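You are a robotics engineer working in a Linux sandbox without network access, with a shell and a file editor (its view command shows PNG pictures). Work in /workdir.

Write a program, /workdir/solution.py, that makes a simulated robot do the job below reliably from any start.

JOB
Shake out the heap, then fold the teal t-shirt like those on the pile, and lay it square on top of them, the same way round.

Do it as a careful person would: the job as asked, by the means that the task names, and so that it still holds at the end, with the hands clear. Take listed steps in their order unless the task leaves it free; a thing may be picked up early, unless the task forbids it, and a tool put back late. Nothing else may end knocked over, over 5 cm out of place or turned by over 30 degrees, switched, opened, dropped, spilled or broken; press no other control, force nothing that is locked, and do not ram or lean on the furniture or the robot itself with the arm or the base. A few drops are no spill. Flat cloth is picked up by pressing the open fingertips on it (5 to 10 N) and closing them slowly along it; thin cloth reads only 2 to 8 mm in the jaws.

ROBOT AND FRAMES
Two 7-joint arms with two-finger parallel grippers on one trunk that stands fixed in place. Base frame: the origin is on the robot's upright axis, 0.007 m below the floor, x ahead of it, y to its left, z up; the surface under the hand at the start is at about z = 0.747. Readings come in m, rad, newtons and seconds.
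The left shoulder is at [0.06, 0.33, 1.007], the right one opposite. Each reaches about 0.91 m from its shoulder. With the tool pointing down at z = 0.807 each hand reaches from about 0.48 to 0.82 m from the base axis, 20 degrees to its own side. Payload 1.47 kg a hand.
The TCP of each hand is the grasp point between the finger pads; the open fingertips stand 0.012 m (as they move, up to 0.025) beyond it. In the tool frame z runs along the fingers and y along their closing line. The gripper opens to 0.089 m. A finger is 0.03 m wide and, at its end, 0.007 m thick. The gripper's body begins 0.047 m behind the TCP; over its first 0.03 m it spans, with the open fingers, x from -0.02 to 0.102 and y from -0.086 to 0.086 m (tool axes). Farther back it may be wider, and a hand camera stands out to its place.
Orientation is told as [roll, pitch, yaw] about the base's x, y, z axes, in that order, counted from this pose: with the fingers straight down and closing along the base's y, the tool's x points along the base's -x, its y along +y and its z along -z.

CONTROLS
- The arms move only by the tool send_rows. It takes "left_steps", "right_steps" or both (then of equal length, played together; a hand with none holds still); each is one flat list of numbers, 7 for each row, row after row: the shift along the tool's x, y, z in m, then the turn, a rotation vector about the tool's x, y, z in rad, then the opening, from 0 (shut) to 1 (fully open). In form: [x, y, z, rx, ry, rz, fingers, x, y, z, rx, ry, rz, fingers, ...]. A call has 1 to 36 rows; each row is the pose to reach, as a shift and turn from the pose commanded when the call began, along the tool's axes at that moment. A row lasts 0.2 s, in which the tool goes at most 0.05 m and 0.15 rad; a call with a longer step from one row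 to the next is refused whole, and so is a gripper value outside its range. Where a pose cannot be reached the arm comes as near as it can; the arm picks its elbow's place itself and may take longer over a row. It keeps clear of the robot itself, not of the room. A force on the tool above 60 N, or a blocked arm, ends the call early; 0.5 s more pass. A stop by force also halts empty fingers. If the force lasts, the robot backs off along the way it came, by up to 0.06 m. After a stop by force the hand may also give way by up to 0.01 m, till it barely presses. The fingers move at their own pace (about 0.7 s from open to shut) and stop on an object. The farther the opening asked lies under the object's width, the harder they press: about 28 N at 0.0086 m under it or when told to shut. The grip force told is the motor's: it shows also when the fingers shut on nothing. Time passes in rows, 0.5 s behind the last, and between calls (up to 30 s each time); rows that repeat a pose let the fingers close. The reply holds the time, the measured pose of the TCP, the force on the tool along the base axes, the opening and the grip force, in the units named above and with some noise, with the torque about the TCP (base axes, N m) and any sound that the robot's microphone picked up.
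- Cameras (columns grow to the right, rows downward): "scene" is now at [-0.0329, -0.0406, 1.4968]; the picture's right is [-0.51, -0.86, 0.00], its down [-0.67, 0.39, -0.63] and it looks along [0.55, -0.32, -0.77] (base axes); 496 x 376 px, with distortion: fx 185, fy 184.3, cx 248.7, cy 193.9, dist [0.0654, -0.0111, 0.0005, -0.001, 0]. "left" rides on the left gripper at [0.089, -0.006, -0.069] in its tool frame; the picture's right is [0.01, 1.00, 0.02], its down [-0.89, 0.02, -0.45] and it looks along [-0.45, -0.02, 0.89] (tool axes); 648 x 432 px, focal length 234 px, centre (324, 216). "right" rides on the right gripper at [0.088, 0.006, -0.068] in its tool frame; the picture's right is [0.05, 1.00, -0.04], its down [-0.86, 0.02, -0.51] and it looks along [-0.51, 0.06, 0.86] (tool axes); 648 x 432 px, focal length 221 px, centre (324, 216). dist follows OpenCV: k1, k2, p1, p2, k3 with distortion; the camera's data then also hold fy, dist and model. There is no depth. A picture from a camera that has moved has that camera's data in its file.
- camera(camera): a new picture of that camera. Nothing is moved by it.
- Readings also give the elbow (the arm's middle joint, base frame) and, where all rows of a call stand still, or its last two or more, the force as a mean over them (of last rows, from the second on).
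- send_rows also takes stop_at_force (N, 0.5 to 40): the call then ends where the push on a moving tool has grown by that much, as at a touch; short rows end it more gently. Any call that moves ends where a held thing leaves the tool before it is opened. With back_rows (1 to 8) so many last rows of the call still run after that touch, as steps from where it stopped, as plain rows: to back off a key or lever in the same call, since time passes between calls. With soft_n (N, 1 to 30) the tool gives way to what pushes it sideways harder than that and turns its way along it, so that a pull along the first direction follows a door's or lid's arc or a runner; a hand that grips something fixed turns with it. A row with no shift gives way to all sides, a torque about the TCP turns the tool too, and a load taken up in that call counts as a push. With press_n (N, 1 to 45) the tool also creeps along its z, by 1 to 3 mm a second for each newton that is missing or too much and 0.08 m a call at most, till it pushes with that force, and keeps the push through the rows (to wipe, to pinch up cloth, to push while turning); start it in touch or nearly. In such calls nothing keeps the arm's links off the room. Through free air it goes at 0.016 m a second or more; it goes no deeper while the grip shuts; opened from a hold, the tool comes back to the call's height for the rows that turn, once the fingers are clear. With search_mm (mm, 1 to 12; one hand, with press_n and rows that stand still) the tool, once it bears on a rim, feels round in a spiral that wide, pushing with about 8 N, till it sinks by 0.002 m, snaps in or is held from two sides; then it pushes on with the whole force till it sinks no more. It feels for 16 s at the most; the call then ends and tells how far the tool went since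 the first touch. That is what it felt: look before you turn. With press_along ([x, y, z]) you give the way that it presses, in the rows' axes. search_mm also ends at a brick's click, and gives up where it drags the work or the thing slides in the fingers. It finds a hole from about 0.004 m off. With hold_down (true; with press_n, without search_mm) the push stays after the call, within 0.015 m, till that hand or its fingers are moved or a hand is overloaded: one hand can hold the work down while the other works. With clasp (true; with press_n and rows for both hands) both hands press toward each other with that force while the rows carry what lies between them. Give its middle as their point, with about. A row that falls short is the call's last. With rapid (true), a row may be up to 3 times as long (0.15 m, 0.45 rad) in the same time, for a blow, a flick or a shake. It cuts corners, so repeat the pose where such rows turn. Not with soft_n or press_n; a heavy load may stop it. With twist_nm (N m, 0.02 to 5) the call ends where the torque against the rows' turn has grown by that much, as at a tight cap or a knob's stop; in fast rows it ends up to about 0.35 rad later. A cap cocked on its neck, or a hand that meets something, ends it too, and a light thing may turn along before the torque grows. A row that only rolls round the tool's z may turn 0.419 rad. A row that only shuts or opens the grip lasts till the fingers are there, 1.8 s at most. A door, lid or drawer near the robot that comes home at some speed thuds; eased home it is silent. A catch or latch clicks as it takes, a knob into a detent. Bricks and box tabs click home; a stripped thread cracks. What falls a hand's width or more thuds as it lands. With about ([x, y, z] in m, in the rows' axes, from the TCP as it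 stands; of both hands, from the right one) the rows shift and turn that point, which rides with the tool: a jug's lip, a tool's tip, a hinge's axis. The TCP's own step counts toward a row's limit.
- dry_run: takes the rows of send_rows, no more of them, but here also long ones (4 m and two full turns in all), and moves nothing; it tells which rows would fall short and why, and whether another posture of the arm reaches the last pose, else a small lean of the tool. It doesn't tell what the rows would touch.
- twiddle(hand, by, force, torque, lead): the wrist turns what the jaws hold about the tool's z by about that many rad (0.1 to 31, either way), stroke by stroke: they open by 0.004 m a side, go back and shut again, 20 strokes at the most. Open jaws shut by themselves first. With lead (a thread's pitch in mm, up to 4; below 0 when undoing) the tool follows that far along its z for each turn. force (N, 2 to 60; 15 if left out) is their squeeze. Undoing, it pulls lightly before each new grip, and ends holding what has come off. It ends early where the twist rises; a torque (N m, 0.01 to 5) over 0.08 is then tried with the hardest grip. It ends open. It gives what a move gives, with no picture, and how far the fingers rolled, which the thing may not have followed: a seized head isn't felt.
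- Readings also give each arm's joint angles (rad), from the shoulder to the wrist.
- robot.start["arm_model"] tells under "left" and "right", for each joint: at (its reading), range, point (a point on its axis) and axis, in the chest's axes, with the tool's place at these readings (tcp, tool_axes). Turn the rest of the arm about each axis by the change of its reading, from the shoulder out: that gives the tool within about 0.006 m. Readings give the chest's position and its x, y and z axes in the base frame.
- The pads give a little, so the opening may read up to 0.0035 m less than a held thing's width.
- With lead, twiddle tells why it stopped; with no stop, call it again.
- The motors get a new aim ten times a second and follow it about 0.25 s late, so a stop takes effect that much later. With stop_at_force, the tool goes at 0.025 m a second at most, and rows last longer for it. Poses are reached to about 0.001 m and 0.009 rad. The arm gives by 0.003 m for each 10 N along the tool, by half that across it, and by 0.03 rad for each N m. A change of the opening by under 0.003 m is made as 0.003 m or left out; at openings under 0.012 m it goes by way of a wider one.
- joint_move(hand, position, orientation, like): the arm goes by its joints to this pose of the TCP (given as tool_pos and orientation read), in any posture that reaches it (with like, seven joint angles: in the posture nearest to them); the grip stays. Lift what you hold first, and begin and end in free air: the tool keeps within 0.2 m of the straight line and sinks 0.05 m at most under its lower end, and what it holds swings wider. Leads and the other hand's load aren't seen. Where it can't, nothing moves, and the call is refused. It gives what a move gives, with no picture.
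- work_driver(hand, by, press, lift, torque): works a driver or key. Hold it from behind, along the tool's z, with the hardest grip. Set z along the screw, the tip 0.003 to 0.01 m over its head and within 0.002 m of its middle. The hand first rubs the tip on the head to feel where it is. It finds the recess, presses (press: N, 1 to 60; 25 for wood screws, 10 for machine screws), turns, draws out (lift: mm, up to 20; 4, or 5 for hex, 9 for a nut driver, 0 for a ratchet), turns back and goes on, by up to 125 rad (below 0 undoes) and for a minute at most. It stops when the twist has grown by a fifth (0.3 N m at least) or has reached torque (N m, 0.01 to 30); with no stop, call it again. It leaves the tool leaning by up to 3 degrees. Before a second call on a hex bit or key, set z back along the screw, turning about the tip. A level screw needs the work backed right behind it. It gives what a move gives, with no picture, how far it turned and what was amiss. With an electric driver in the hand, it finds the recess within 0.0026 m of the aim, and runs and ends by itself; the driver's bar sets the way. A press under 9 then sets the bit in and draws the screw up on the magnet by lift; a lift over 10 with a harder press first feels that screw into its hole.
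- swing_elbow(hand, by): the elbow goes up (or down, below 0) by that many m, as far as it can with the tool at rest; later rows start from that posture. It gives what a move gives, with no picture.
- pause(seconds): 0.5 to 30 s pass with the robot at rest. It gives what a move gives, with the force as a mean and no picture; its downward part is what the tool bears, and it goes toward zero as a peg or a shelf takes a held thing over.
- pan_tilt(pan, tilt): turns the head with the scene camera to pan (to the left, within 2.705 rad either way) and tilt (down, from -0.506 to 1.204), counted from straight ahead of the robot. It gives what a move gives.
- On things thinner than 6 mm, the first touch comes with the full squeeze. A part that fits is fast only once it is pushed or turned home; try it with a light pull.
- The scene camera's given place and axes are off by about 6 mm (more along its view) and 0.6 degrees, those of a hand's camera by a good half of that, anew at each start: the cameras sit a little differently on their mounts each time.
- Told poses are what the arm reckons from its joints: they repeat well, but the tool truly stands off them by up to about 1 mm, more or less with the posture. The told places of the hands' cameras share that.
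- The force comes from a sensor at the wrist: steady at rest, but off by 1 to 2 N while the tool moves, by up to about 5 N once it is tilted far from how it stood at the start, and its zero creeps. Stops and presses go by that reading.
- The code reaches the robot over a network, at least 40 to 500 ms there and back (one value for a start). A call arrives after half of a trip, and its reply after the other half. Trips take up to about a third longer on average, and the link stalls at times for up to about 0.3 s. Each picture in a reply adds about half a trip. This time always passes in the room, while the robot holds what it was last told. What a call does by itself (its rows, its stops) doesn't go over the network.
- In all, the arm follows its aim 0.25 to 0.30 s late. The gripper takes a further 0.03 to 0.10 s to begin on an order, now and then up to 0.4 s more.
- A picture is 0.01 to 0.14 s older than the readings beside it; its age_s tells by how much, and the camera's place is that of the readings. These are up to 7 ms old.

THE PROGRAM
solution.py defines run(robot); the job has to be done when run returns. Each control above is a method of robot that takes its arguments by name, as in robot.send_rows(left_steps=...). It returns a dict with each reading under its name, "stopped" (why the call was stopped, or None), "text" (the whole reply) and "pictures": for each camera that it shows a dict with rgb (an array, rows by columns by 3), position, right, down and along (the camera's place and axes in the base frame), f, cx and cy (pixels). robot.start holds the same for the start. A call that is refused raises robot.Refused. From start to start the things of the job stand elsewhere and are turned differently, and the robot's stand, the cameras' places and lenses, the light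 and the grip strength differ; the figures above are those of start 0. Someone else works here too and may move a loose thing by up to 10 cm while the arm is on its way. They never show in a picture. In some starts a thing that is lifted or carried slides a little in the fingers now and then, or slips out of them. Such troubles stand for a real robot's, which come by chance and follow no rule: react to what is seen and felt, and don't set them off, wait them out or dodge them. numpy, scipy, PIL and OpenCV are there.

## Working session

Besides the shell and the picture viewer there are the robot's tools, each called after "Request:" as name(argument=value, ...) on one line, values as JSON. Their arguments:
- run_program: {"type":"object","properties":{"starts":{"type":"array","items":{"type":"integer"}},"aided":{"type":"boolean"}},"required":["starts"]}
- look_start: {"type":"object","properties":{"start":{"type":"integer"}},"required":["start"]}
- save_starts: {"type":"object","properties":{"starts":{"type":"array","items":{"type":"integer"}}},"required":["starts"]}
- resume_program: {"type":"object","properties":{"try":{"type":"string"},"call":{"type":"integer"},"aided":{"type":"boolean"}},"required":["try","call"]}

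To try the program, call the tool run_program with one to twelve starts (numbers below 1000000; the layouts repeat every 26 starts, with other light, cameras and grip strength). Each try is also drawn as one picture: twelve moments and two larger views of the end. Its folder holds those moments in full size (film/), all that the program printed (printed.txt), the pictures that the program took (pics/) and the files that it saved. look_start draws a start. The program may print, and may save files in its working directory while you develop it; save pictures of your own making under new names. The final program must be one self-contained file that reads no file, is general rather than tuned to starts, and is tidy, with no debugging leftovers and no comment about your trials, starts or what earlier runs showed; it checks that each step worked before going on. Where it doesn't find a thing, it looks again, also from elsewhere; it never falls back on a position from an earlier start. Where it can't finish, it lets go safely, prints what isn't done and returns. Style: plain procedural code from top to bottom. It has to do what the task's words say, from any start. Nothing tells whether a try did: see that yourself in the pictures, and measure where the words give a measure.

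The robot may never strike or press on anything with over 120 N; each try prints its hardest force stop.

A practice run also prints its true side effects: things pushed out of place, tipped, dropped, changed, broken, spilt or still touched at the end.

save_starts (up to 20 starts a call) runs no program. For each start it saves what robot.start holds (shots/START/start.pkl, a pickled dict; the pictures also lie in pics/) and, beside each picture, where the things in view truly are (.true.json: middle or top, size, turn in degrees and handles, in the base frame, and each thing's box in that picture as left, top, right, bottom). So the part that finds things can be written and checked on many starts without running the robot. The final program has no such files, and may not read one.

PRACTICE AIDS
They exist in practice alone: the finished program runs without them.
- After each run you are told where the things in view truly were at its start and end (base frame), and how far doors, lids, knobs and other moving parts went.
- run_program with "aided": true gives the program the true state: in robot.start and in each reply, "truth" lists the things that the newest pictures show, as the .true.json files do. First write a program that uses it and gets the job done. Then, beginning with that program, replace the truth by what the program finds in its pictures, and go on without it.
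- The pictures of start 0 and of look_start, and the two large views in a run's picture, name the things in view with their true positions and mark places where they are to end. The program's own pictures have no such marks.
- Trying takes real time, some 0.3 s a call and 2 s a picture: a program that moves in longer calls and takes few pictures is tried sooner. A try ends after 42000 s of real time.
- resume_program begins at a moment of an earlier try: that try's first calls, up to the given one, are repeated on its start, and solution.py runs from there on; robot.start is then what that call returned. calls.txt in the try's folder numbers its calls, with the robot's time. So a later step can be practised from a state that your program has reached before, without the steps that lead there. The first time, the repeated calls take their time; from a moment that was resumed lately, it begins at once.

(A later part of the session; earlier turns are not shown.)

```bash
cd /workdir && ls && wc -l src/*.py && cat src/30_unfold.py
```

```text
__pycache__
build.sh
dev
old
pics
runs
shots
solution.py
src
start0
view
  216 src/10_motion.py
  343 src/20_vision.py
   80 src/25_fit.py
  401 src/30_unfold.py
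  260 src/40_fold.py
   23 src/90_run.py
 1323 total


# ---------------------------------------------------------------- taking and letting go

def holds(job, *hands):
    return all(job.gap[hand] == 0 and job.reply[hand + "_finger_gap"] > 0.0009 for hand in hands)


def easy_yaw(hand, point, yaw):
    """Of the two yaws with the same closing line, the one in the middle of the wrist's range."""
    outward = heading(from_shoulder(hand, point))
    return outward + wrap(yaw - outward, np.pi)


def pinch_yaw(job, hand, point, yaw):
    """The yaw nearest to the wanted one at which the hand gets both fingertips down to a point."""
    yaws = yaw + np.linspace(0, wrap(heading(from_shoulder(hand, point)) - yaw, np.pi), 12)
    return yaws[np.argmax(np.minimum(spare_on_table(job, hand, point, yaws, (-0.25, 0, 0.3, 0.6)), 0.018))]


def come_down(job, poses):
    return glide(job, {hand: [lifted_clear(job, hand), *(within_reach(hand, changed(pose, (0, 0, rise)))
                                                         for rise in (0.1, 0.02, 0))] for hand, pose in poses.items()})


def pinch(job, poses, shift=(0, 0, 0)):
    """Press the open fingertips on the cloth and close them along it; tells whether all hands hold it."""
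    parts = (0, 0, 0, *np.linspace(0, 1, 7), 1)
    if come_down(job, poses):
        play(job, {hand: [changed(pose, part * np.array(shift), (1 - part) * pose[6]) for part in parts]
                   for hand, pose in poses.items()}, press_n=7)
    return holds(job, *poses)


def let_go(job, hands, sweep, gap=0.03):
    """Open the fingers and draw them up out of the cloth, moving by `sweep` meanwhile."""
    stroke = ((0, 0), (0, 0), (0.4, 0.002), (0.8, 0.008), (1, 0.03), (1, 0.07))
    play(job, {hand: [within_reach(hand, changed(where(job, hand), (*(part * sweep), rise), gap))
                      for part, rise in stroke] for hand in hands})


def set_down(job):
    """Whatever went wrong: lower what is still held onto the free table, and clear both hands."""
    holding = [hand for hand in HANDS if holds(job, hand)][-1:]
    for hand in HANDS:
        if hand not in holding:
            play(job, {hand: [changed(where(job, hand), gap=max(job.gap[hand], 0.04))] * 3})
            park(job, hand)
    for hand in holding:
        lay_rope(job, hand)
        park(job, hand)


# ---------------------------------------------------------------- both hands together
# A pair is the left and the right hand's point; its line runs from the first to the second.

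def pair_at(middle, line, span):
    return np.stack([middle + side * span / 2 * ray(line) for side in (-1, 1)], -2)


def line_of(pair):
    return wrap(heading(pair[..., 1, :] - pair[..., 0, :]) + 1.4) - 1.4


def span_of(pair):
    return size(pair[..., 1, :] - pair[..., 0, :])


def hands_at(job):
    return np.array([fingertips(where(job, hand))[:2] for hand in HANDS])


def leans_for(pair):
    """Hands that work close together lean apart."""
    return np.clip((0.22 - span_of(pair)) / 0.065, 0, 1.6)[..., None] * (0.25, -0.09)


def both_at(job, pair, height, gap=0.0, roll=0.0, twists=(0, 0)):
    return {hand: pose_at(job, hand, point, height, line_of(pair) + twist, gap, lean, roll)
            for hand, point, twist, lean in zip(HANDS, pair, twists, leans_for(pair))}


def carry(job, stations, twists=(0, 0), mover=glide, **options):
    poses = [both_at(job, *station, twists=twists) for station in stations]
    return mover(job, {hand: [both[hand] for both in poses] for hand in HANDS}, **options)


def arms_cost(pair):
    """A cost for wrists that come near the other arm, their own shoulder or the end of their turning range."""
    line = line_of(pair)
    wrists = pair - HAND_LENGTH * leans_for(pair)[..., None] * ray(line)[..., None, :]
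    cost = 0
    for index, (hand, side) in enumerate(zip(HANDS, (-1, 1))):
        arm, other = from_shoulder(hand, wrists[..., index, :]), from_shoulder(hand, wrists[..., 1 - index, :])
        ahead, aside = np.moveaxis(turned(other, -heading(arm)), -1, 0)
        cost += excess(0.16 - side * aside - 0.5 * np.maximum(ahead - size(arm), 0), 0.04)
        cost += excess(0.29 - size(arm), 0.04) + excess(np.abs(line - heading(arm)) - 2.7, 0.2)
    return cost + excess(0.14 - span_of(pair), 0.02)


def crowding(job, hand, points):
    """A cost for a hand on the table that, leaning as its reach demands, comes near an edge or another thing."""
    arm = from_shoulder(hand, points)
    overhang = 1.2 * arm * np.clip(size(arm)[..., None] - 0.70, 0, 0.14)
    clearance = np.minimum(*(sample(job.elbowroom, points - part * overhang) for part in (0.4, 1)))
    return excess(0.035 - sample(job.room, points), 0.02) + excess(0.1 - clearance, 0.04)


def awkwardness(job, pair):
    """How hard it is to put both hands on the table at once; 1 is about the limit."""
    return arms_cost(pair) + sum(crowding(job, hand, points) + excess(size(from_shoulder(hand, points)) - 0.68, 0.15) ** 2
                                 for hand, points in zip(HANDS, np.moveaxis(pair, -2, 0)))


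# ---------------------------------------------------------------- shaking out

ROPE = 0.47
SHOW_AT, SHOW_HEIGHT = np.array([0.50, -0.22]), 0.54
HANG_ORIGIN = np.array([0.60, 0.0])
# Ways to lay the shirt down: beyond the hands (1) or on the robot's side of them (-1), how much farther than
# the hands its lower end is to land (that takes a fling), and a cost for the risk that it lands badly.
LAYS = ((1, -0.02, 0), (-1, -0.02, 0), (1, 0.05, 1.5), (1, 0.11, 3))


def shake(job, *hands):
    poses = {hand: where(job, hand) for hand in hands}
    play(job, {hand: [changed(pose, (0, 0, -drop)) for drop in (0.08, 0.08, 0, 0, 0.08, 0.08, 0)]
               for hand, pose in poses.items()}, rapid=True)


def tip_of(shirt, score):
    """The best point of the outline, and the direction in which the cloth runs out to it."""
    edge = outline(shirt.mask)
    tip = edge[np.argmax(score(edge))]
    cloth = points_of(shirt.mask)
    return tip, unit(tip - cloth[size(cloth - tip) < 0.04].mean(0))


def plan_rope(job):
    """The start and heading of a free line on the table that begins within the left hand's reach."""
    def cost(plans):
        line = plans[:, None, :2] + np.linspace(0, ROPE + 0.04, 9)[:, None] * ray(plans[:, 2:])
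        room = sample(job.room, line)
        lack = np.maximum([0.09, 0.11, 0.13, 0.14, 0.14, 0.14, 0.13, 0.1, 0.08] - room, 0).sum(1)
        left, right = size(from_shoulder("left", line[:, 0])), size(from_shoulder("right", line[:, -1]))
        return (lack - 0.05 * room.mean(1) + 0.3 * np.maximum(left - 0.66, 0) + 3 * np.maximum(left - 0.76, 0)
                + np.maximum(right - 0.70, 0))

    plan = cheapest(cost, (0.25, -0.6, -2.1), (0.8, 0.3, -0.95))[1]
    return plan[:2], plan[2]


def lay_rope(job, hand, turn=0.0):
    """Lift what one hand holds, shake it out, and trail it onto the table with its lowest end first."""
    start, angle = plan_rope(job)
    length = ROPE if hand == "right" else 0.04
    poses = [pose_at(job, hand, start + along * length * ray(angle), height, angle + turn)
             for along, height in ((-0.08, 0.60), (0.02, 0.48), (0.5, 0.245), (1, 0.015))]
    glide(job, {hand: [lifted_clear(job, hand), poses[0]]})
    if holds(job, hand):
        shake(job, hand)
    laid = holds(job, hand) and glide(job, {hand: poses[1:]})
    let_go(job, [hand], 0.02 * ray(angle))
    job.shirt_at = start + ray(angle) * length / 2
    return SimpleNamespace(along=ray(angle)) if laid else None


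def bare_pairs(fit):
    """The hem's corners and the sleeves' tips, where both lie bare in a fitted shape, each with the work it leaves."""
    found = []
    for in_cut, work in ((HEM_CORNERS, 0), (SLEEVE_TIPS, 1)):
        over, image = mirrored(turned(in_cut, fit.angle) + fit.centre, fit.crease)
        covered = sample(CUT_DISTANCE, turned(image - fit.centre, -fit.angle) + CUT_AT) < 0.01
        if not (covered & (np.abs(over) > 0.04)).any():
            found += [(placed(fit, in_cut[::order]), work) for order in (1, -1)]
    return found


def choose_hold(job, shirt, fit):
    """The best two places to take a recognised shape by, or None; and whether they are the hem's corners."""
    options = [(np.inf, None, False)]
    for guesses, work in bare_pairs(fit):
        tips = [tip_of(shirt, lambda edge: 0.9 * edge @ unit(guess - shirt.centre) - size(edge - guess))
                for guess in guesses]
        pair = np.array([tip - 0.018 * out for tip, out in tips])
        if awkwardness(job, pair) < 1.5:
            options.append((work + 0.5 * awkwardness(job, pair), pair, work == 0))
    return min(options, key=lambda option: option[0])[1:]


def hanging_view(job):
    """The shirt between the hands, drawn onto the upright plane through them, their middle at HANG_ORIGIN."""
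    picture = job.robot.camera(camera="scene")["pictures"]["scene"]
    log_photo(job, "scene", picture)  #D
    middle = np.mean([fingertips(where(job, hand)) for hand in HANDS], axis=0)
    flat = map_points() - HANG_ORIGIN
    points = middle + flat @ [[*ray(line_of(hands_at(job))), 0], [0, 0, 1]]
    colours, seen = redraw(picture, points)
    sight = points - picture["position"]
    drop = job.table + PILE_HEIGHT - picture["position"][2]
    behind = picture["position"] + sight * drop / np.minimum(sight[..., 2:], -1e-3)
    seen &= ~sample(grown(job.pile.mask, 0.02), behind[..., :2])
    seen &= (flat[..., 1] < 0.06) & (points[..., 2] > job.table)
    found = pieces(opened(teal(colours, 0.09) & seen, 0.006), 0.015)
    if not found:
        return None
    mask = found[0]
    for piece in pieces(print_in(colours, ndimage.binary_fill_holes(~opened(~mask, 0.04)))):
        if found[0][grown(piece, 0.02) & ~grown(piece, 0.01)].mean() > 0.5:
            mask = mask | grown(piece, 0.012)
    mask = ndimage.binary_fill_holes(mask)
    return SimpleNamespace(mask=mask, colours=colours, print=print_in(colours, mask), centre=points_of(mask).mean(0))


def plan_lay(job, shape, span, lay, next_step):
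    """The cost of laying the hanging shirt down, and the middle and line of the hands at the end of that.

    `shape` is given along the hands' line from its middle, and by depth under it.
    """
    way, gain, risk = lay
    depth, inner = shape[:, 1].max(), shape.mean(0) + 0.45 * (shape[::2] - shape.mean(0))

    def cost(plans):
        def at(points):
            return plans[:, None, :2] + turned(points * (1, way), plans[:, 2:])

        end, start = (at(np.array([(-span / 2, out), (span / 2, out)])) for out in (-0.02, depth - gain))
        total = excess(0.035 - sample(job.room, at(shape)), 0.012).mean(1)
        total += excess(0.025 - sample(job.gangway, at(np.vstack([shape, inner]))), 0.0035).mean(1)
        for index, hand in enumerate(HANDS):
            total += crowding(job, hand, 0.95 * end[:, index] + 0.05 * start[:, index])
            for pair, limit, strain in ((end, 0.85, 3), (start, 0.88, 1)):
                stretch = size(from_shoulder(hand, pair[:, index]))
                total += 500 * np.maximum(stretch - limit, 0) + strain * np.maximum(stretch - 0.72, 0)
        return total + arms_cost(end) + arms_cost(start) + next_step(at) + 0.1 * (plans[:, 2] + np.pi / 2) ** 2

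    least, plan = cheapest(cost, (0.2, -0.7, -2.5), (0.85, 0.2, -0.5))
    return least + risk, plan[:2], plan[2], way, gain


def lay_out(job, shape, twists, ways, next_step):
    """Trail the shirt from both hands onto the table, with a fling where the arms are too short for that."""
    span, depth = span_of(hands_at(job)) - 0.012, shape[:, 1].max()
    plans = [plan_lay(job, shape, span, lay, next_step) for lay in LAYS if lay[0] in ways]
    _, end, line, way, gain = min(plans, key=lambda plan: plan[0])
    log(job, "LAY", _, end, line, "way", way, "gain", gain, "depth", depth, "span", span, np.array([p[0] for p in plans]))  #D
    out = way * left_of(ray(line))
    job.shirt_at = end + out * depth / 2

    def stations(*steps):
        return [(pair_at(end + out * ahead, line, span), height) for ahead, height in steps]

    far, high = depth - gain, depth + 0.07
    if gain > 0:
        back = max(far - 0.3, -0.03)
        laid = carry(job, stations((back, high)), twists) and carry(job, stations(
            (0.7 * back + 0.3 * far, high), (0.3 * back + 0.7 * far, high), (far, high - 0.02),
            (far - 0.01, high - 0.14), (0.8 * far, max(high - 0.26, 0.08)), (0.6 * far, max(high - 0.37, 0.06)),
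            (0.42 * far, max(high - 0.48, 0.045)), (0.26 * far, 0.025), (0.12 * far, 0.015), (0.03 * far, 0.012),
            (0, 0.01)), twists, play, rapid=True)
    else:
        laid = carry(job, stations((far - 0.03, high), (far, depth + 0.025), (depth - 0.09, depth - 0.04),
                                   (depth / 2 - 0.05, depth / 2), (0, 0.01)), twists)
    if not laid:
        return None
    let_go(job, HANDS, -0.035 * out)
    park(job, "left")
    return SimpleNamespace(along=ray(line), out=out, way=way)


def hold_up(job, pair, slack, taut):
    """Lift the shirt with both hands, stretch and shake it; returns the view of it and the hands' twists."""
    line = line_of(pair)
    twists = [pinch_yaw(job, hand, point, line) - line for hand, point in zip(HANDS, pair)]
    if pinch(job, both_at(job, pair, 0.008, 0.04, twists=twists)):
        carry(job, [(pair_at(pair.mean(0), line, span_of(pair) - 0.02), 0.1),
                    (pair_at(SHOW_AT, -np.pi / 2, slack), SHOW_HEIGHT)], twists)
    if holds(job, *HANDS):
        carry(job, [(pair_at(SHOW_AT, -np.pi / 2, taut), SHOW_HEIGHT)], twists, stop_at_force=1.5)
    if holds(job, *HANDS):
        shake(job, *HANDS)
    return holds(job, *HANDS) and hanging_view(job), twists


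def spread(job, pair):
    """Shake the shirt out by two far ends, and lay it down so that better holds come within reach."""
    hanging, twists = hold_up(job, pair, span_of(pair) - 0.03, span_of(pair) + 0.12)
    if not hanging:
        return None
    fit = fit_creased(hanging)
    log(job, "HANG span", span_of(hands_at(job)), "open", area(hanging.mask) / area(CUT_MASK), "error", fit.error, [w for _, w in bare_pairs(fit)])  #D
    log_map(job, "hang", hanging.colours, [hanging.mask, hanging.print], [HANG_ORIGIN], [placed(fit, CUT_EDGE)])  #D

    def next_hold(at):
        return np.min([work + 3 * np.tanh(awkwardness(job, at((points - HANG_ORIGIN) * (1, -1))) / 3)
                       for points, work in bare_pairs(fit)] or [0], axis=0)

    return lay_out(job, (outline(hanging.mask)[::16] - HANG_ORIGIN) * (1, -1), twists, (1, -1), next_hold)


def hung_by_hem(points):
    """Where points of the cut hang under the hem's middle; the sleeves droop."""
    return np.column_stack([np.clip(points[:, 1], -0.21, 0.21), points[:, 0] + 0.195])


def spread_by_hem(job, pair, way):
    """Shake the shirt out by its hem and lay it on its face, the way that is known or that its print shows."""
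    hanging, twists = hold_up(job, pair, min(span_of(pair), 0.25), 0.32)
    if not hanging:
        return None
    log(job, "HANG span", span_of(hands_at(job)), "open", area(hanging.mask) / area(CUT_MASK), "print", area(hanging.print))  #D
    log_map(job, "hang", hanging.colours, [hanging.mask, hanging.print], [HANG_ORIGIN])  #D

    def side_folds(at):
        stretch = size(from_shoulder("right", at(hung_by_hem(np.vstack([HEM_CORNERS, SLEEVE_TIPS])))))
        return (excess(stretch - 0.72, 0.08) + excess(0.28 - stretch, 0.06)).sum(1)

    way = way or (1 if area(hanging.print) > 0.0004 else -1)
    return lay_out(job, hung_by_hem(CUT_EDGE[::2]), twists, [way], side_folds)


def leeway_of(job):
    """The factor on all tolerances, which widen a little as the rounds run out."""
    return np.interp(job.rounds, (0, ROUNDS - 10), (1.6, 1))


def lies_open(job, shirt, fit):
    """Whether the shirt lies whole from collar to hem, with its sides spread out."""
    outside = distance_to(shirt.mask) - depth_in(shirt.mask)
    flaws = [np.abs(sample(outside, placed(fit, marks))).max() / limit
             for marks, limit in ((CUT_COLLAR, 0.011), (CUT_SIDES, 0.035), (CUT_HEM, 0.035))]
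    log(job, "OPEN?", np.array(flaws), "error", fit.error, "print", area(shirt.print))  #D
    return max(flaws) < leeway_of(job)


def choose_tip(job, shirt, along):
    """The bit of cloth that sticks out most, away from both ends of its length; its direction and prominence."""
    core = distance_to(opened(shirt.mask, min(0.05, 0.8 * depth_in(shirt.mask).max())))
    ends = [] if along is None else np.percentile(outline(shirt.mask) @ along, (0, 100))

    def prominence(edge):
        cost = 2 * np.maximum(0.05 - sample(job.room, edge), 0)
        cost += np.maximum(np.abs(size(from_shoulder("right", edge)) - 0.53) - 0.26, 0)
        for end, keep_off in zip(ends, (0.06, 0.11)):
            cost += np.maximum(keep_off - np.abs(edge @ along - end), 0)
        return sample(core, edge) - cost

    tip, out = tip_of(shirt, lambda edge: prominence(edge) + edge @ job.random.normal(0, 0.03, 2))
    return tip, out, prominence(tip)


def dangle(job, tip, out):
    """Shake the shirt out by one bit of it, and lay it down at full length."""
    yaw = pinch_yaw(job, "right", tip, easy_yaw("right", tip, heading(out)))
    if not pinch(job, {"right": pose_at(job, "right", tip - 0.018 * out, 0.008, yaw, 0.045)}):
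        return None
    return lay_rope(job, "right", np.pi * (ray(yaw) @ out < 0))


def shake_out(job):
    """Work from the heap to a shirt that lies open on its face; returns the view of it and the fitted cut.

    Dangling brings a corner to each end, spreading by those shows both sleeves, and spreading by them the hem.
    """
    step, laid = None, None
    while job.rounds > 0:
        job.rounds -= 1
        shirt = find_shirt(job)
        pair, by_hem, way = None, False, None
        if step == "hem":
            fit, face_up = fit_open(shirt, heading(laid.out)), area(shirt.print) > 0.0004
            log_map(job, "flat", shirt.colours, [shirt.mask], [], [placed(fit, CUT_EDGE)])  #D
            if lies_open(job, shirt, fit) and not face_up:
                return shirt, fit
            if fit.error < job.random.uniform(0.008, 0.02):
                (pair, by_hem), way = choose_hold(job, shirt, fit), -laid.way if face_up else laid.way
        elif area(shirt.mask) > 0.47 * area(CUT_MASK):
            fit = fit_creased(shirt)
            log(job, "CREASED", fit.error, [(w, round(float(awkwardness(job, p)), 1)) for p, w in bare_pairs(fit)])  #D
            if fit.error < job.random.uniform(0.007, 0.014):
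                pair, by_hem = choose_hold(job, shirt, fit)
        if pair is None and step in ("any", "end", "flank"):
            ends = [tip_of(shirt, lambda edge: side * edge @ laid.along) for side in (-1, 1)]
            pair = np.array([tip - 0.018 * out for tip, out in ends])
            if span_of(pair) < 0.425 or awkwardness(job, pair) > 1.5:
                pair = None
        if pair is not None:
            log(job, "PAIR", "'HEM'" if by_hem else "'ends'" if step in ("any", "end", "flank") else "'sleeves'", pair.ravel())  #D
            step, laid = ("hem", spread_by_hem(job, pair, way)) if by_hem else ("spread", spread(job, pair))
        else:
            tip, out, prominence = choose_tip(job, shirt, laid and laid.along)
            if step == "flank" or step == "any" and prominence < 0.035:
                step, (tip, out) = "end", tip_of(shirt, lambda edge: -edge @ laid.along)
            else:
                step = "flank" if step in ("any", "end") else "any"
            log(job, "SINGLE", step, tip, prominence)  #D
            laid = dangle(job, tip, out)
        if not laid:
            step = None
            set_down(job)
    raise Unfinished("the t-shirt is not folded: it would not come to lie neatly")
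```

```bash
cd /workdir && cat src/10_motion.py src/20_vision.py
```

```text
"""Shake out a heaped t-shirt, fold it like those on the pile and lay it on top of them."""
from types import SimpleNamespace

import cv2
import numpy as np
from scipy import ndimage, optimize
from scipy.spatial.transform import Rotation

HANDS = ("left", "right")
SHOULDER = {"left": np.array([0.06, 0.33, 1.007]), "right": np.array([0.06, -0.33, 1.007])}
REST = {"left": np.array([0.40, 0.25, 1.12]), "right": np.array([0.42, -0.50, 1.15])}
WRIST_REACH, WRIST_OFFSET, HAND_LENGTH, FINGERTIP = 0.649, 0.076, 0.247, 0.025
FULL_GAP = 0.089
NOMINAL_TABLE = 0.747
PILE_HEIGHT = 0.036
ROUNDS = 26
FINGERS_DOWN, TOOL_AT_ZERO = np.diag([1.0, -1, -1]), np.diag([-1.0, 1, -1])
TILTS = np.dstack(np.meshgrid(*[np.linspace(-1.32, 1.32, 67)] * 2)).reshape(-1, 2)


class Unfinished(Exception):
    """The job cannot go on."""


# ---------------------------------------------------------------- geometry

def size(v):
    return np.linalg.norm(v, axis=-1)


def unit(v):
    return np.asarray(v, float) / max(size(v), 1e-9)


def heading(v):
    return np.arctan2(v[..., 1], v[..., 0])


def ray(angle):
    return np.stack([np.cos(angle), np.sin(angle)], -1)


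def left_of(v):
    return v[..., ::-1] * (-1, 1)


def wrap(angle, period=2 * np.pi):
    return (angle + period / 2) % period - period / 2


def turned(points, angle):
    points = np.asarray(points)
    return points[..., :1] * ray(angle) + points[..., 1:] * left_of(ray(angle))


def excess(value, scale):
    """A cost that is nothing up to 0, and 1 at `scale`."""
    return (np.maximum(value, 0) / scale) ** 2


def cheapest(cost, low, high):
    """The least cost and its parameters, found by sampling ever more closely round the best ones."""
    random = np.random.default_rng(0)
    plans = random.uniform(low, high, (8000, len(low)))
    for width in (0.08, 0.04, 0.02, 0.01):
        best = plans[np.argsort(cost(plans))[:20]]
        plans = np.clip(random.normal(np.repeat(best, 100, axis=0), width * np.subtract(high, low)), low, high)
    costs = cost(plans)
    return costs.min(), plans[np.argmin(costs)]


# ---------------------------------------------------------------- arm motion
# A pose is the TCP's x, y and z, the heading of the tool's x, the fingers' tilt toward x and y, and their gap.

def axes(pose):
    tilt = Rotation.from_rotvec([pose[5], -pose[4], 0])
    return (tilt * Rotation.from_euler("z", pose[3])).as_matrix() @ FINGERS_DOWN


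def pointing(tilt):
    angle = size(tilt)[..., None]
    return np.concatenate([tilt * np.sinc(angle / np.pi), -np.cos(angle)], -1)


def where(job, hand):
    measured = Rotation.from_euler("xyz", job.reply[hand + "_orientation"]).as_matrix() @ TOOL_AT_ZERO
    tilt = unit(measured[:2, 2]) * np.arccos(np.clip(-measured[2, 2], -1, 1))
    yaw = heading(Rotation.from_rotvec([-tilt[1], tilt[0], 0]).apply(measured[:, 0]))
    yaw = job.yaw[hand] + wrap(yaw - job.yaw[hand])
    return np.array([*job.reply[hand + "_tool_pos"], yaw, *tilt, job.gap[hand]])


def fingertips(pose):
    return pose[:3] + FINGERTIP * pointing(pose[4:6])


def changed(pose, shift=(0, 0, 0), gap=None):
    return np.array([*(pose[:3] + shift), *pose[3:6], pose[6] if gap is None else gap])


def from_shoulder(hand, points):
    return np.asarray(points)[..., :2] - SHOULDER[hand][:2]


def spare_reach(hand, tips, tilt):
    """How far the arm is from being stretched."""
    fingers = pointing(tilt)
    wrist = tips - (HAND_LENGTH + FINGERTIP) * fingers - SHOULDER[hand]
    axial = (wrist * fingers).sum(-1)
    radial = np.sqrt(np.maximum(size(wrist) ** 2 - axial ** 2, 0))
    return WRIST_REACH - np.hypot(axial, radial - WRIST_OFFSET)


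def spare_on_table(job, hand, points, yaw, leans):
    """The most reach that a hand has to spare with both fingertips on the table."""
    tips = np.insert(points, 2, job.table, axis=-1)
    return np.max([spare_reach(hand, tips, lean * ray(yaw)) for lean in leans], axis=0)


def pose_at(job, hand, point, height, yaw, gap=0.0, lean=0.0, roll=0.0):
    """The pose with the fingertips' lowest corner at a height over a point, tilted as wanted if the reach allows.

    Leaning keeps both fingertips equally high, and rolling does not.
    """
    tilts = TILTS + (lean, roll)
    corner = np.abs(np.sin(tilts)) @ (0.012, 0.006 + gap / 2)
    tips = np.column_stack([point + 0.011 * np.tanh(5 * tilts[:, :1]) * ray(yaw), job.table + height + corner])
    cost = TILTS ** 2 @ (1, 1 + 300 * gap) + 300 * np.maximum(0.015 - spare_reach(hand, tips, turned(tilts, yaw)), 0)
    cost += 300 * np.maximum(0.27 - size(from_shoulder(hand, tips - HAND_LENGTH * pointing(turned(tilts, yaw)))), 0)
    too_flat = (tilts[:, 0] < -0.3 - 5 * height) | (size(tilts) > 0.9 + 2 * height)
    best = np.argmin(cost + 1000 * too_flat)
    tilt = turned(tilts[best], yaw)
    return np.array([*(tips[best] - FINGERTIP * pointing(tilt)), yaw, *tilt, gap])


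def within_reach(hand, pose):
    """The pose, tilted farther outward if the arm needs that."""
    pose = pose.copy()
    for _ in range(60):
        if spare_reach(hand, fingertips(pose), pose[4:6]) < 0.012:
            pose[4:6] += 0.01 * unit(from_shoulder(hand, pose))
    return pose


def in_rows(job, routes, shift, turn, soft=False):
    """The routes cut into rows of a greatest shift and turn, the hands in step with each other."""
    routes = {hand: np.array([where(job, hand), *route]) for hand, route in routes.items()}
    legs = np.array([np.diff(route, axis=0) for route in routes.values()])
    rows = np.max([size(legs[..., :3]) / shift, (np.abs(legs[..., 3]) + size(legs[..., 4:6])) / turn,
                   soft * np.abs(legs[..., 6]) / 0.025], axis=(0, 1))
    marks = np.concatenate([[0], np.cumsum(np.maximum(np.ceil(rows), 1))])
    times = sorted([*np.arange(1, marks[-1] + 1), *([0.4, marks[-1] - 0.4] if soft else [])])
    return {hand: np.array([np.interp(times, marks, column) for column in route.T]).T
            for hand, route in routes.items()}


def play(job, paths, **options):
    """Send one pose per row, or more rows where it is too far; tells whether all rows were played."""
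    pace = 3 if options.get("rapid") else 1
    paths = in_rows(job, paths, 0.0495 * pace, 0.148 * pace)
    for first in range(0, len(next(iter(paths.values()))), 36):
        steps = {}
        for hand, path in paths.items():
            here = where(job, hand)
            frame = axes(here)
            steps[hand + "_steps"] = [
                float(value) for pose in path[first:first + 36] for value in (
                    *(frame.T @ (pose[:3] - here[:3])),
                    *Rotation.from_matrix(frame.T @ axes(pose)).as_rotvec(),
                    np.clip(pose[6] / FULL_GAP, 0, 1))]
        job.reply = job.robot.send_rows(**steps, **options)
        cut = bool(job.reply["stopped"]) or "out of reach" in job.reply["text"]
        for hand, path in paths.items():
            rows = path[first:first + 36]
            last = np.argmin(size(rows[:, :3] - job.reply[hand + "_tool_pos"])) if cut else -1
            job.yaw[hand], job.gap[hand] = rows[last, 3], rows[last, 6]
        log_move(job, paths, options)  #D
        if cut:
            return False
    return True


def glide(job, routes, step=0.045, **options):
    """Move through waypoints, starting and ending softly."""
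    return play(job, in_rows(job, routes, step, 0.14, soft=True), **options)


def lifted_clear(job, hand):
    here = where(job, hand)
    return changed(here, (0, 0, max(0.0, job.table + 0.16 - here[2])))


def unwind(job, hand, pose):
    """Bring an empty hand to a pose in free air, with the elbow up and the wrist within its range."""
    outward = float(heading(from_shoulder(hand, pose)))
    job.reply = job.robot.joint_move(
        hand=hand, position=pose[:3].tolist(),
        orientation=Rotation.from_matrix(axes(pose) @ TOOL_AT_ZERO).as_euler("xyz").tolist(),
        like=[outward if hand == "right" else -outward, -0.2, 0, 1.7, 0, 1.5, 0])
    job.yaw[hand] = pose[3]
    log_move(job, {hand: [where(job, hand)]}, {"joint": 1})  #D


def travel(job, hand, pose):
    """Raise an empty hand and bring it to a pose, in a posture that leaves room for the other arm."""
    arrived = size(where(job, hand) - pose) < 0.02 or glide(job, {hand: [lifted_clear(job, hand), pose]})
    if not arrived or abs(job.reply[hand + "_joint angles"][2]) > 0.3:
        unwind(job, hand, pose)


def rest_pose(hand):
    return np.array([*REST[hand], heading(from_shoulder(hand, REST[hand])), 0, 0, FULL_GAP])


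def park(job, hand):
    travel(job, hand, rest_pose(hand))

# ---------------------------------------------------------------- seeing
# Pictures are redrawn onto a map of the table, whose columns run along x and whose rows run along y.

CELL = 0.002
MAP_ORIGIN = np.array([0.10, -1.15])
MAP_SHAPE = (800, 500)


def to_cells(points):
    return (np.asarray(points) - MAP_ORIGIN) / CELL


def from_cells(cells):
    return np.asarray(cells) * CELL + MAP_ORIGIN


def map_points():
    return from_cells(np.dstack(np.meshgrid(np.arange(MAP_SHAPE[1]), np.arange(MAP_SHAPE[0]))))


def points_of(mask):
    return from_cells(np.argwhere(mask)[:, ::-1])


def sample(field, points):
    cells = np.rint(to_cells(points)).astype(int)
    return field[np.clip(cells[..., 1], 0, MAP_SHAPE[0] - 1), np.clip(cells[..., 0], 0, MAP_SHAPE[1] - 1)]


def depth_in(mask):
    return cv2.distanceTransform(np.pad(mask, 1).astype(np.uint8), cv2.DIST_L2, 5)[1:-1, 1:-1] * CELL


def distance_to(mask):
    return np.minimum(cv2.distanceTransform((~mask).astype(np.uint8), cv2.DIST_L2, 5), 1e4) * CELL


def grown(mask, radius):
    return distance_to(mask) <= radius


def opened(mask, radius):
    return grown(depth_in(mask) > radius, radius) & mask


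def area(mask):
    return mask.sum() * CELL ** 2


def pieces(mask, least=0.0):
    """The connected parts of a mask, largest first."""
    count, labels, stats, _ = cv2.connectedComponentsWithStats(mask.astype(np.uint8))
    order = sorted(range(1, count), key=lambda k: -stats[k, cv2.CC_STAT_AREA])
    return [labels == k for k in order if stats[k, cv2.CC_STAT_AREA] * CELL ** 2 > least]


def outline(mask):
    contours = cv2.findContours(mask.astype(np.uint8), cv2.RETR_EXTERNAL, cv2.CHAIN_APPROX_NONE)[0]
    return from_cells(max(contours, key=len)[:, 0])


def filled(polygon):
    corners = np.rint(to_cells(polygon)).astype(np.int32)
    return cv2.fillPoly(np.zeros(MAP_SHAPE, np.uint8), [corners], 1) > 0


def hull(mask):
    return filled(cv2.convexHull(points_of(mask).astype(np.float32))[:, 0])


def pixels(picture, points):
    offset = np.asarray(points) - picture["position"]
    depth = np.maximum(offset @ picture["along"], 1e-3)
    x, y = offset @ picture["right"] / depth, offset @ picture["down"] / depth
    k1, k2 = picture.get("dist", (0, 0))[:2]
    square = np.minimum(x * x + y * y, 3)
    bulge = 1 + k1 * square + k2 * square ** 2
    return np.stack([picture["cx"] + picture["f"] * x * bulge,
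                     picture["cy"] + picture.get("fy", picture["f"]) * y * bulge], -1).astype(np.float32)


def unhidden(picture, pose):
    """The pixels of a hand's picture that its own gripper does not cover."""
    clear = np.ones(picture["rgb"].shape[:2], np.uint8)
    clear[int(picture["cy"] + 0.62 * picture["f"]):] = 0
    half = pose[6] / 2
    for side in (-1, 1):
        finger = np.array([(x, side * y, z) for x in (-0.02, 0.02) for y, z in (
            (half - 0.005, 0.02), (half + 0.013, 0.02), (half - 0.005, -0.05), (half + 0.04, -0.05))])
        shape = cv2.convexHull(pixels(picture, pose[:3] + finger @ axes(pose).T))
        cv2.fillConvexPoly(clear, shape.astype(np.int32), 0)
    return clear


def redraw(picture, points):
    """The picture's colours at a grid of points in the room, and which of them it shows."""
    spots = pixels(picture, points)
    clear = picture.get("clear", np.ones(picture["rgb"].shape[:2], np.uint8))
    colours = cv2.remap(np.ascontiguousarray(picture["rgb"]), spots, None, cv2.INTER_LINEAR,
                        borderMode=cv2.BORDER_REPLICATE)
    return colours.astype(np.float32), cv2.remap(clear, spots, None, cv2.INTER_NEAREST) > 0


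def from_above(picture, height):
    return redraw(picture, np.dstack([map_points(), np.full(MAP_SHAPE, height)]))


def teal(colours, level=0.03):
    red, green, blue = np.moveaxis(cv2.GaussianBlur(colours, (0, 0), 0.8), -1, 0)
    total = red + green + blue + 10
    return ((green - red) / total > level) & (blue > red) & (blue - red < 1.8 * (green - red))


def teal_things(colours, seen):
    return [ndimage.binary_fill_holes(piece) for piece in pieces(opened(teal(colours) & seen, 0.006), 0.008)]


def blueness(colours, mask):
    red, green, blue = np.median(colours[mask], axis=0)
    return (blue - red) / max(green - red, 1)


def print_in(colours, cloth):
    """The light part of the chest print, where the cloth shows it."""
    plain = np.median(colours[cloth], axis=0)
    light = (depth_in(cloth) > 0.006) & (colours[..., 0] > 1.15 * plain[1]) & (colours[..., 1] > 1.15 * plain[1])
    return opened(light, 0.003)


def with_print(colours, cloth, allowed):
    """The cloth together with its print, which is not teal but is bluer than the table."""
    near = grown(hull(cloth), 0.02) & allowed & ~grown(cloth, 0.003)
    if near.any():
        smooth = cv2.GaussianBlur(colours, (0, 0), 0.8) + 3
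        blue = smooth[..., 2] / smooth.sum(2)
        level = np.percentile(blue[near], 40)
        bluer = opened(near & (blue > level + max(0.45 * (np.median(blue[cloth]) - level), 0.04)), 0.003)
        cloth = pieces(cloth | grown(bluer, 0.004) & (grown(cloth, 0.003) | bluer))[0]
    return ndimage.binary_fill_holes(cloth)


def bare_table(colours, seen, cloth):
    """The stretch of table top round the cloth, up to the sharp edges of other things and of the table."""
    smooth = cv2.GaussianBlur(colours, (0, 0), 2.2) + 12
    shares = smooth / smooth.sum(2, keepdims=True)
    light = np.log(smooth.sum(2))
    tint = np.sqrt(sum((slope ** 2).sum(2) for slope in np.gradient(shares, axis=(0, 1))))
    slopes = np.dstack(np.gradient(light))
    around = grown(cloth, 0.08) & ~grown(cloth, 0.02) & seen
    plain = slopes[around & (tint < 2 * np.median(tint[around]))]
    spread, directions = np.linalg.eigh(np.cov(plain.T))
    shade = np.linalg.norm(slopes @ directions / np.maximum(5 * np.sqrt(spread), 0.02), axis=2)
    edges = np.zeros(MAP_SHAPE, bool)
    for piece in pieces((tint > max(0.0022, 3.5 * np.median(tint[around]))) | (shade > 1), 0.0005):
        edges |= piece
    inner = pieces(depth_in(seen & ~edges & ~cloth) > 0.02, 0.01)
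    return grown(max(inner, key=lambda piece: (piece & around).sum()), 0.026) if inner else seen & False


def photo(job, hand):
    picture = dict(job.robot.camera(camera=hand)["pictures"][hand])
    picture["clear"] = unhidden(picture, changed(where(job, hand), gap=job.reply[hand + "_finger_gap"]))
    log_photo(job, hand, picture)  #D
    return picture


def camera_mount(job, hand):
    """Where a hand's camera sits in the tool's frame, and the tilt that points its clear view straight down."""
    picture, pose = job.robot.start["pictures"].get(hand) or photo(job, hand), where(job, hand)
    lens = (picture["position"] - pose[:3]) @ axes(pose)
    top_row = (picture["along"] - picture["down"] * picture["cy"] / picture["f"]) @ axes(pose)
    aim = unit(top_row) + unit(np.array([0, 0, 0.012]) - lens)
    return lens, np.arctan2(-aim[0], aim[2])


def view_pose(job, centre, height):
    """The pose of the right hand that brings its camera over `centre`, as nearly as the arm reaches."""
    lens, tilt = job.mount
    pose = np.array([*centre, job.table + height, 0, tilt, 0, FULL_GAP])
    pose[:3] -= axes(pose) @ lens
    pose[0] = max(pose[0], 0.27)
    while spare_reach("right", fingertips(pose), pose[4:6]) < 0.02:
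        pose[:3] += 0.01 * unit(SHOULDER["right"] - pose[:3])
    return pose


def look(job, centre, height):
    travel(job, "right", view_pose(job, centre, height))
    return photo(job, "right")


def shirt_in(job, picture, above=0.005):
    """The loose shirt as a picture shows it on the table, or None."""
    colours, seen = from_above(picture, job.table + above)
    pile = grown(job.pile.mask, 0.008)
    lens = picture["position"]
    scale = (lens[2] - job.table - above) / (lens[2] - job.table - PILE_HEIGHT)
    pile = hull(pile | filled(lens[:2] + (outline(pile) - lens[:2]) * scale))
    found = pieces(opened(teal(colours) & seen & ~pile & (job.room > -0.05), 0.003), 0.001)
    if not found:
        return None
    mask = with_print(colours, found[0], seen & ~pile & (job.room > 0))
    return SimpleNamespace(mask=mask, colours=colours, print=print_in(colours, mask),
                           centre=points_of(mask).mean(0), whole=not (grown(mask, 0.006) & ~seen).any())


def pile_has_moved(job, picture):
    colours, seen = from_above(picture, job.table + PILE_HEIGHT)
    plain = job.pile.mask & seen & (size(map_points() - job.pile.print_at) > 0.075)
    return area(opened(plain & ~teal(colours), 0.012)) > 0.002


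def find_shirt(job, height=0.5, above=0.005):
    """Look where the shirt was last, and from elsewhere if that does not show all of it."""
    places = [job.shirt_at, job.middle, job.middle + (0, -0.25), job.middle + (-0.15, 0.1)]
    shirt = None
    for _ in range(4):
        picture = look(job, places.pop(0), height)
        if pile_has_moved(job, picture):
            find_pile(job, job.pile.centre)
        shirt = shirt_in(job, picture, above) or shirt
        if shirt and shirt.whole:
            break
        places, height = ([shirt.centre] if shirt else []) + places, 0.58
    if not shirt:
        raise Unfinished("the t-shirt is not to be seen on the table")
    job.shirt_at = shirt.centre
    return shirt


def squared_up(mask, angle):
    """Middle, heading, length and width of a four-sided piece whose long sides run roughly toward `angle`."""
    edge, centre = outline(mask), points_of(mask).mean(0)
    for _ in range(2):
        local = turned(edge - centre, -angle)
        sides = local[np.abs(local[:, 0]) < np.ptp(local[:, 0]) / 2 - 0.04]
        if min((sides[:, 1] > 0).sum(), (sides[:, 1] < 0).sum()) > 20:
            angle += np.mean([np.arctan(np.polyfit(*sides[sides[:, 1] * side > 0].T, 1)[0]) for side in (-1, 1)])
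    along, across = turned(edge, -angle).T
    low, high = np.transpose([np.percentile(along, (3, 99)), np.percentile(across, (6, 94))])
    return SimpleNamespace(mask=mask, centre=turned((low + high) / 2, angle), angle=wrap(angle),
                           length=high[0] - low[0], width=high[1] - low[1])


def folded_shape(mask, printed):
    """The rectangle of a folded shirt that lies print up, heading toward its collar."""
    centre, _, degrees = cv2.minAreaRect(outline(mask).astype(np.float32))
    print_at = points_of(printed).mean(0)
    box = squared_up(mask, max(np.radians(degrees + 90 * np.arange(4)), key=lambda a: ray(a) @ (centre - print_at)))
    box.print_at = print_at
    return box


# ---------------------------------------------------------------- the table and what is on it

def pile_likeness(colours, mask):
    box = cv2.minAreaRect(outline(mask).astype(np.float32))[1]
    return area(mask) / (box[0] * box[1]) + min(area(print_in(colours, mask)) / area(mask), 0.08) * 5


def behind_front_edge(views, things):
    """The far side of that straight line, before the things on the table, across which the colour changes most."""
    best = (-np.inf,)
    for angle in np.radians(np.arange(-20, 20.1, 0.5)):
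        offsets = np.linspace(0.1, (outline(hull(things)) @ ray(angle)).min(), 150)
        grid = offsets[:, None, None] * ray(angle) + np.linspace(-0.75, 0.1, 60)[:, None] * left_of(ray(angle))
        before, behind = grid - 0.006 * ray(angle), grid + 0.006 * ray(angle)
        steps = np.hstack([size(sample(colours, before) - sample(colours, behind)) for colours, _ in views])
        shown = np.hstack([sample(seen, before) & sample(seen & ~things, behind) for _, seen in views])
        steps = (np.minimum(steps, 50) * shown).sum(1) / (shown.sum(1) + 10)
        best = max(best, (steps.max(), angle, offsets[np.argmax(steps)]))
    return map_points() @ ray(best[1]) > best[2]


def deepest_in_reach(mask):
    depth = depth_in(mask) * (size(from_shoulder("right", map_points())) < 0.62)
    return from_cells(np.unravel_index(np.argmax(depth), MAP_SHAPE)[::-1])


def survey(job):
    """Map the free table, the pile and the heap from several views."""
    bare, views, finds = np.zeros(MAP_SHAPE, bool), [], []
    for centre in ((0.48, -0.25), (0.58, -0.50), (0.62, -0.15), (0.45, -0.45)):
        colours, seen = from_above(look(job, centre, 0.6), job.table)
        views.append((colours, seen))
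        things = [thing for thing in teal_things(colours, seen) if blueness(colours, thing) < 1.48]
        if things:
            bare |= bare_table(colours, seen, np.any(things, axis=0))
        if len(things) >= 2:
            things.sort(key=lambda thing: -pile_likeness(colours, thing))
            heap = min(things[1:], key=lambda thing: abs(blueness(colours, thing) - blueness(colours, things[0])))
            finds.append((things[0], heap))
        if len(finds) == 2:
            break
    if not finds or not bare.any():
        raise Unfinished("the heap and the pile are not both to be seen")
    pile, heap = (np.any(masks, axis=0) for masks in zip(*finds))
    job.top = hull(bare | pile | heap) & behind_front_edge(views, grown(pile | heap, 0.01))
    things = opened(job.top & ~bare & ~grown(pile | heap, 0.03), 0.012)
    job.free = job.top & ~np.any([np.zeros(MAP_SHAPE, bool), *pieces(things, 0.008)], axis=0)
    job.elbowroom = distance_to(job.top & ~job.free)
    job.shirt_at = points_of(heap).mean(0)
    job.middle = deepest_in_reach(job.free & ~pile)
    touch_table(job, deepest_in_reach(bare & job.top & ~heap))
    find_pile(job, points_of(finds[0][0]).mean(0))


def touch_table(job, spot):
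    high, above, below = (pose_at(job, "right", spot, height, 0.0, 0.04) for height in (0.15, 0.035, -0.04))
    glide(job, {"right": [high, above]})
    if glide(job, {"right": [below]}, stop_at_force=4):
        raise Unfinished("the table is not felt where it was seen")
    play(job, {"right": [where(job, "right")] * 3}, press_n=5)
    job.table = fingertips(where(job, "right"))[2] + 0.001


def pile_in(job, picture, near):
    """The folded shirt that a picture shows whole, with its print, nearest to a point; or None."""
    colours, seen = from_above(picture, job.table + PILE_HEIGHT)
    things = [thing for thing in teal_things(colours, seen)
              if area(print_in(colours, thing)) > 0.001 and not (grown(thing, 0.006) & ~seen).any()]
    if not things:
        return None
    mask = min(things, key=lambda thing: size(points_of(thing).mean(0) - near))
    pile = folded_shape(mask, print_in(colours, mask))
    log_map(job, "pile", colours, [mask, job.free], [pile.centre, pile.centre + 0.1 * ray(pile.angle)])  #D
    log(job, "PILE", pile.centre, pile.angle, pile.length, pile.width, "print", pile.print_at)  #D
    return pile if pile.length * pile.width < 0.055 else None


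def find_pile(job, near):
    """Measure the pile from straight above, and note how much room is left round it."""
    for height in (0.36, 0.46, 0.58):
        pile = pile_in(job, look(job, near, height), near)
        if pile:
            job.pile = pile
            free = job.free & ~pile.mask
            job.room = depth_in(free) - distance_to(free)
            job.gangway = distance_to(job.top & ~free) - depth_in(job.top & ~free)
            return
    raise Unfinished("the pile is not to be seen")
```

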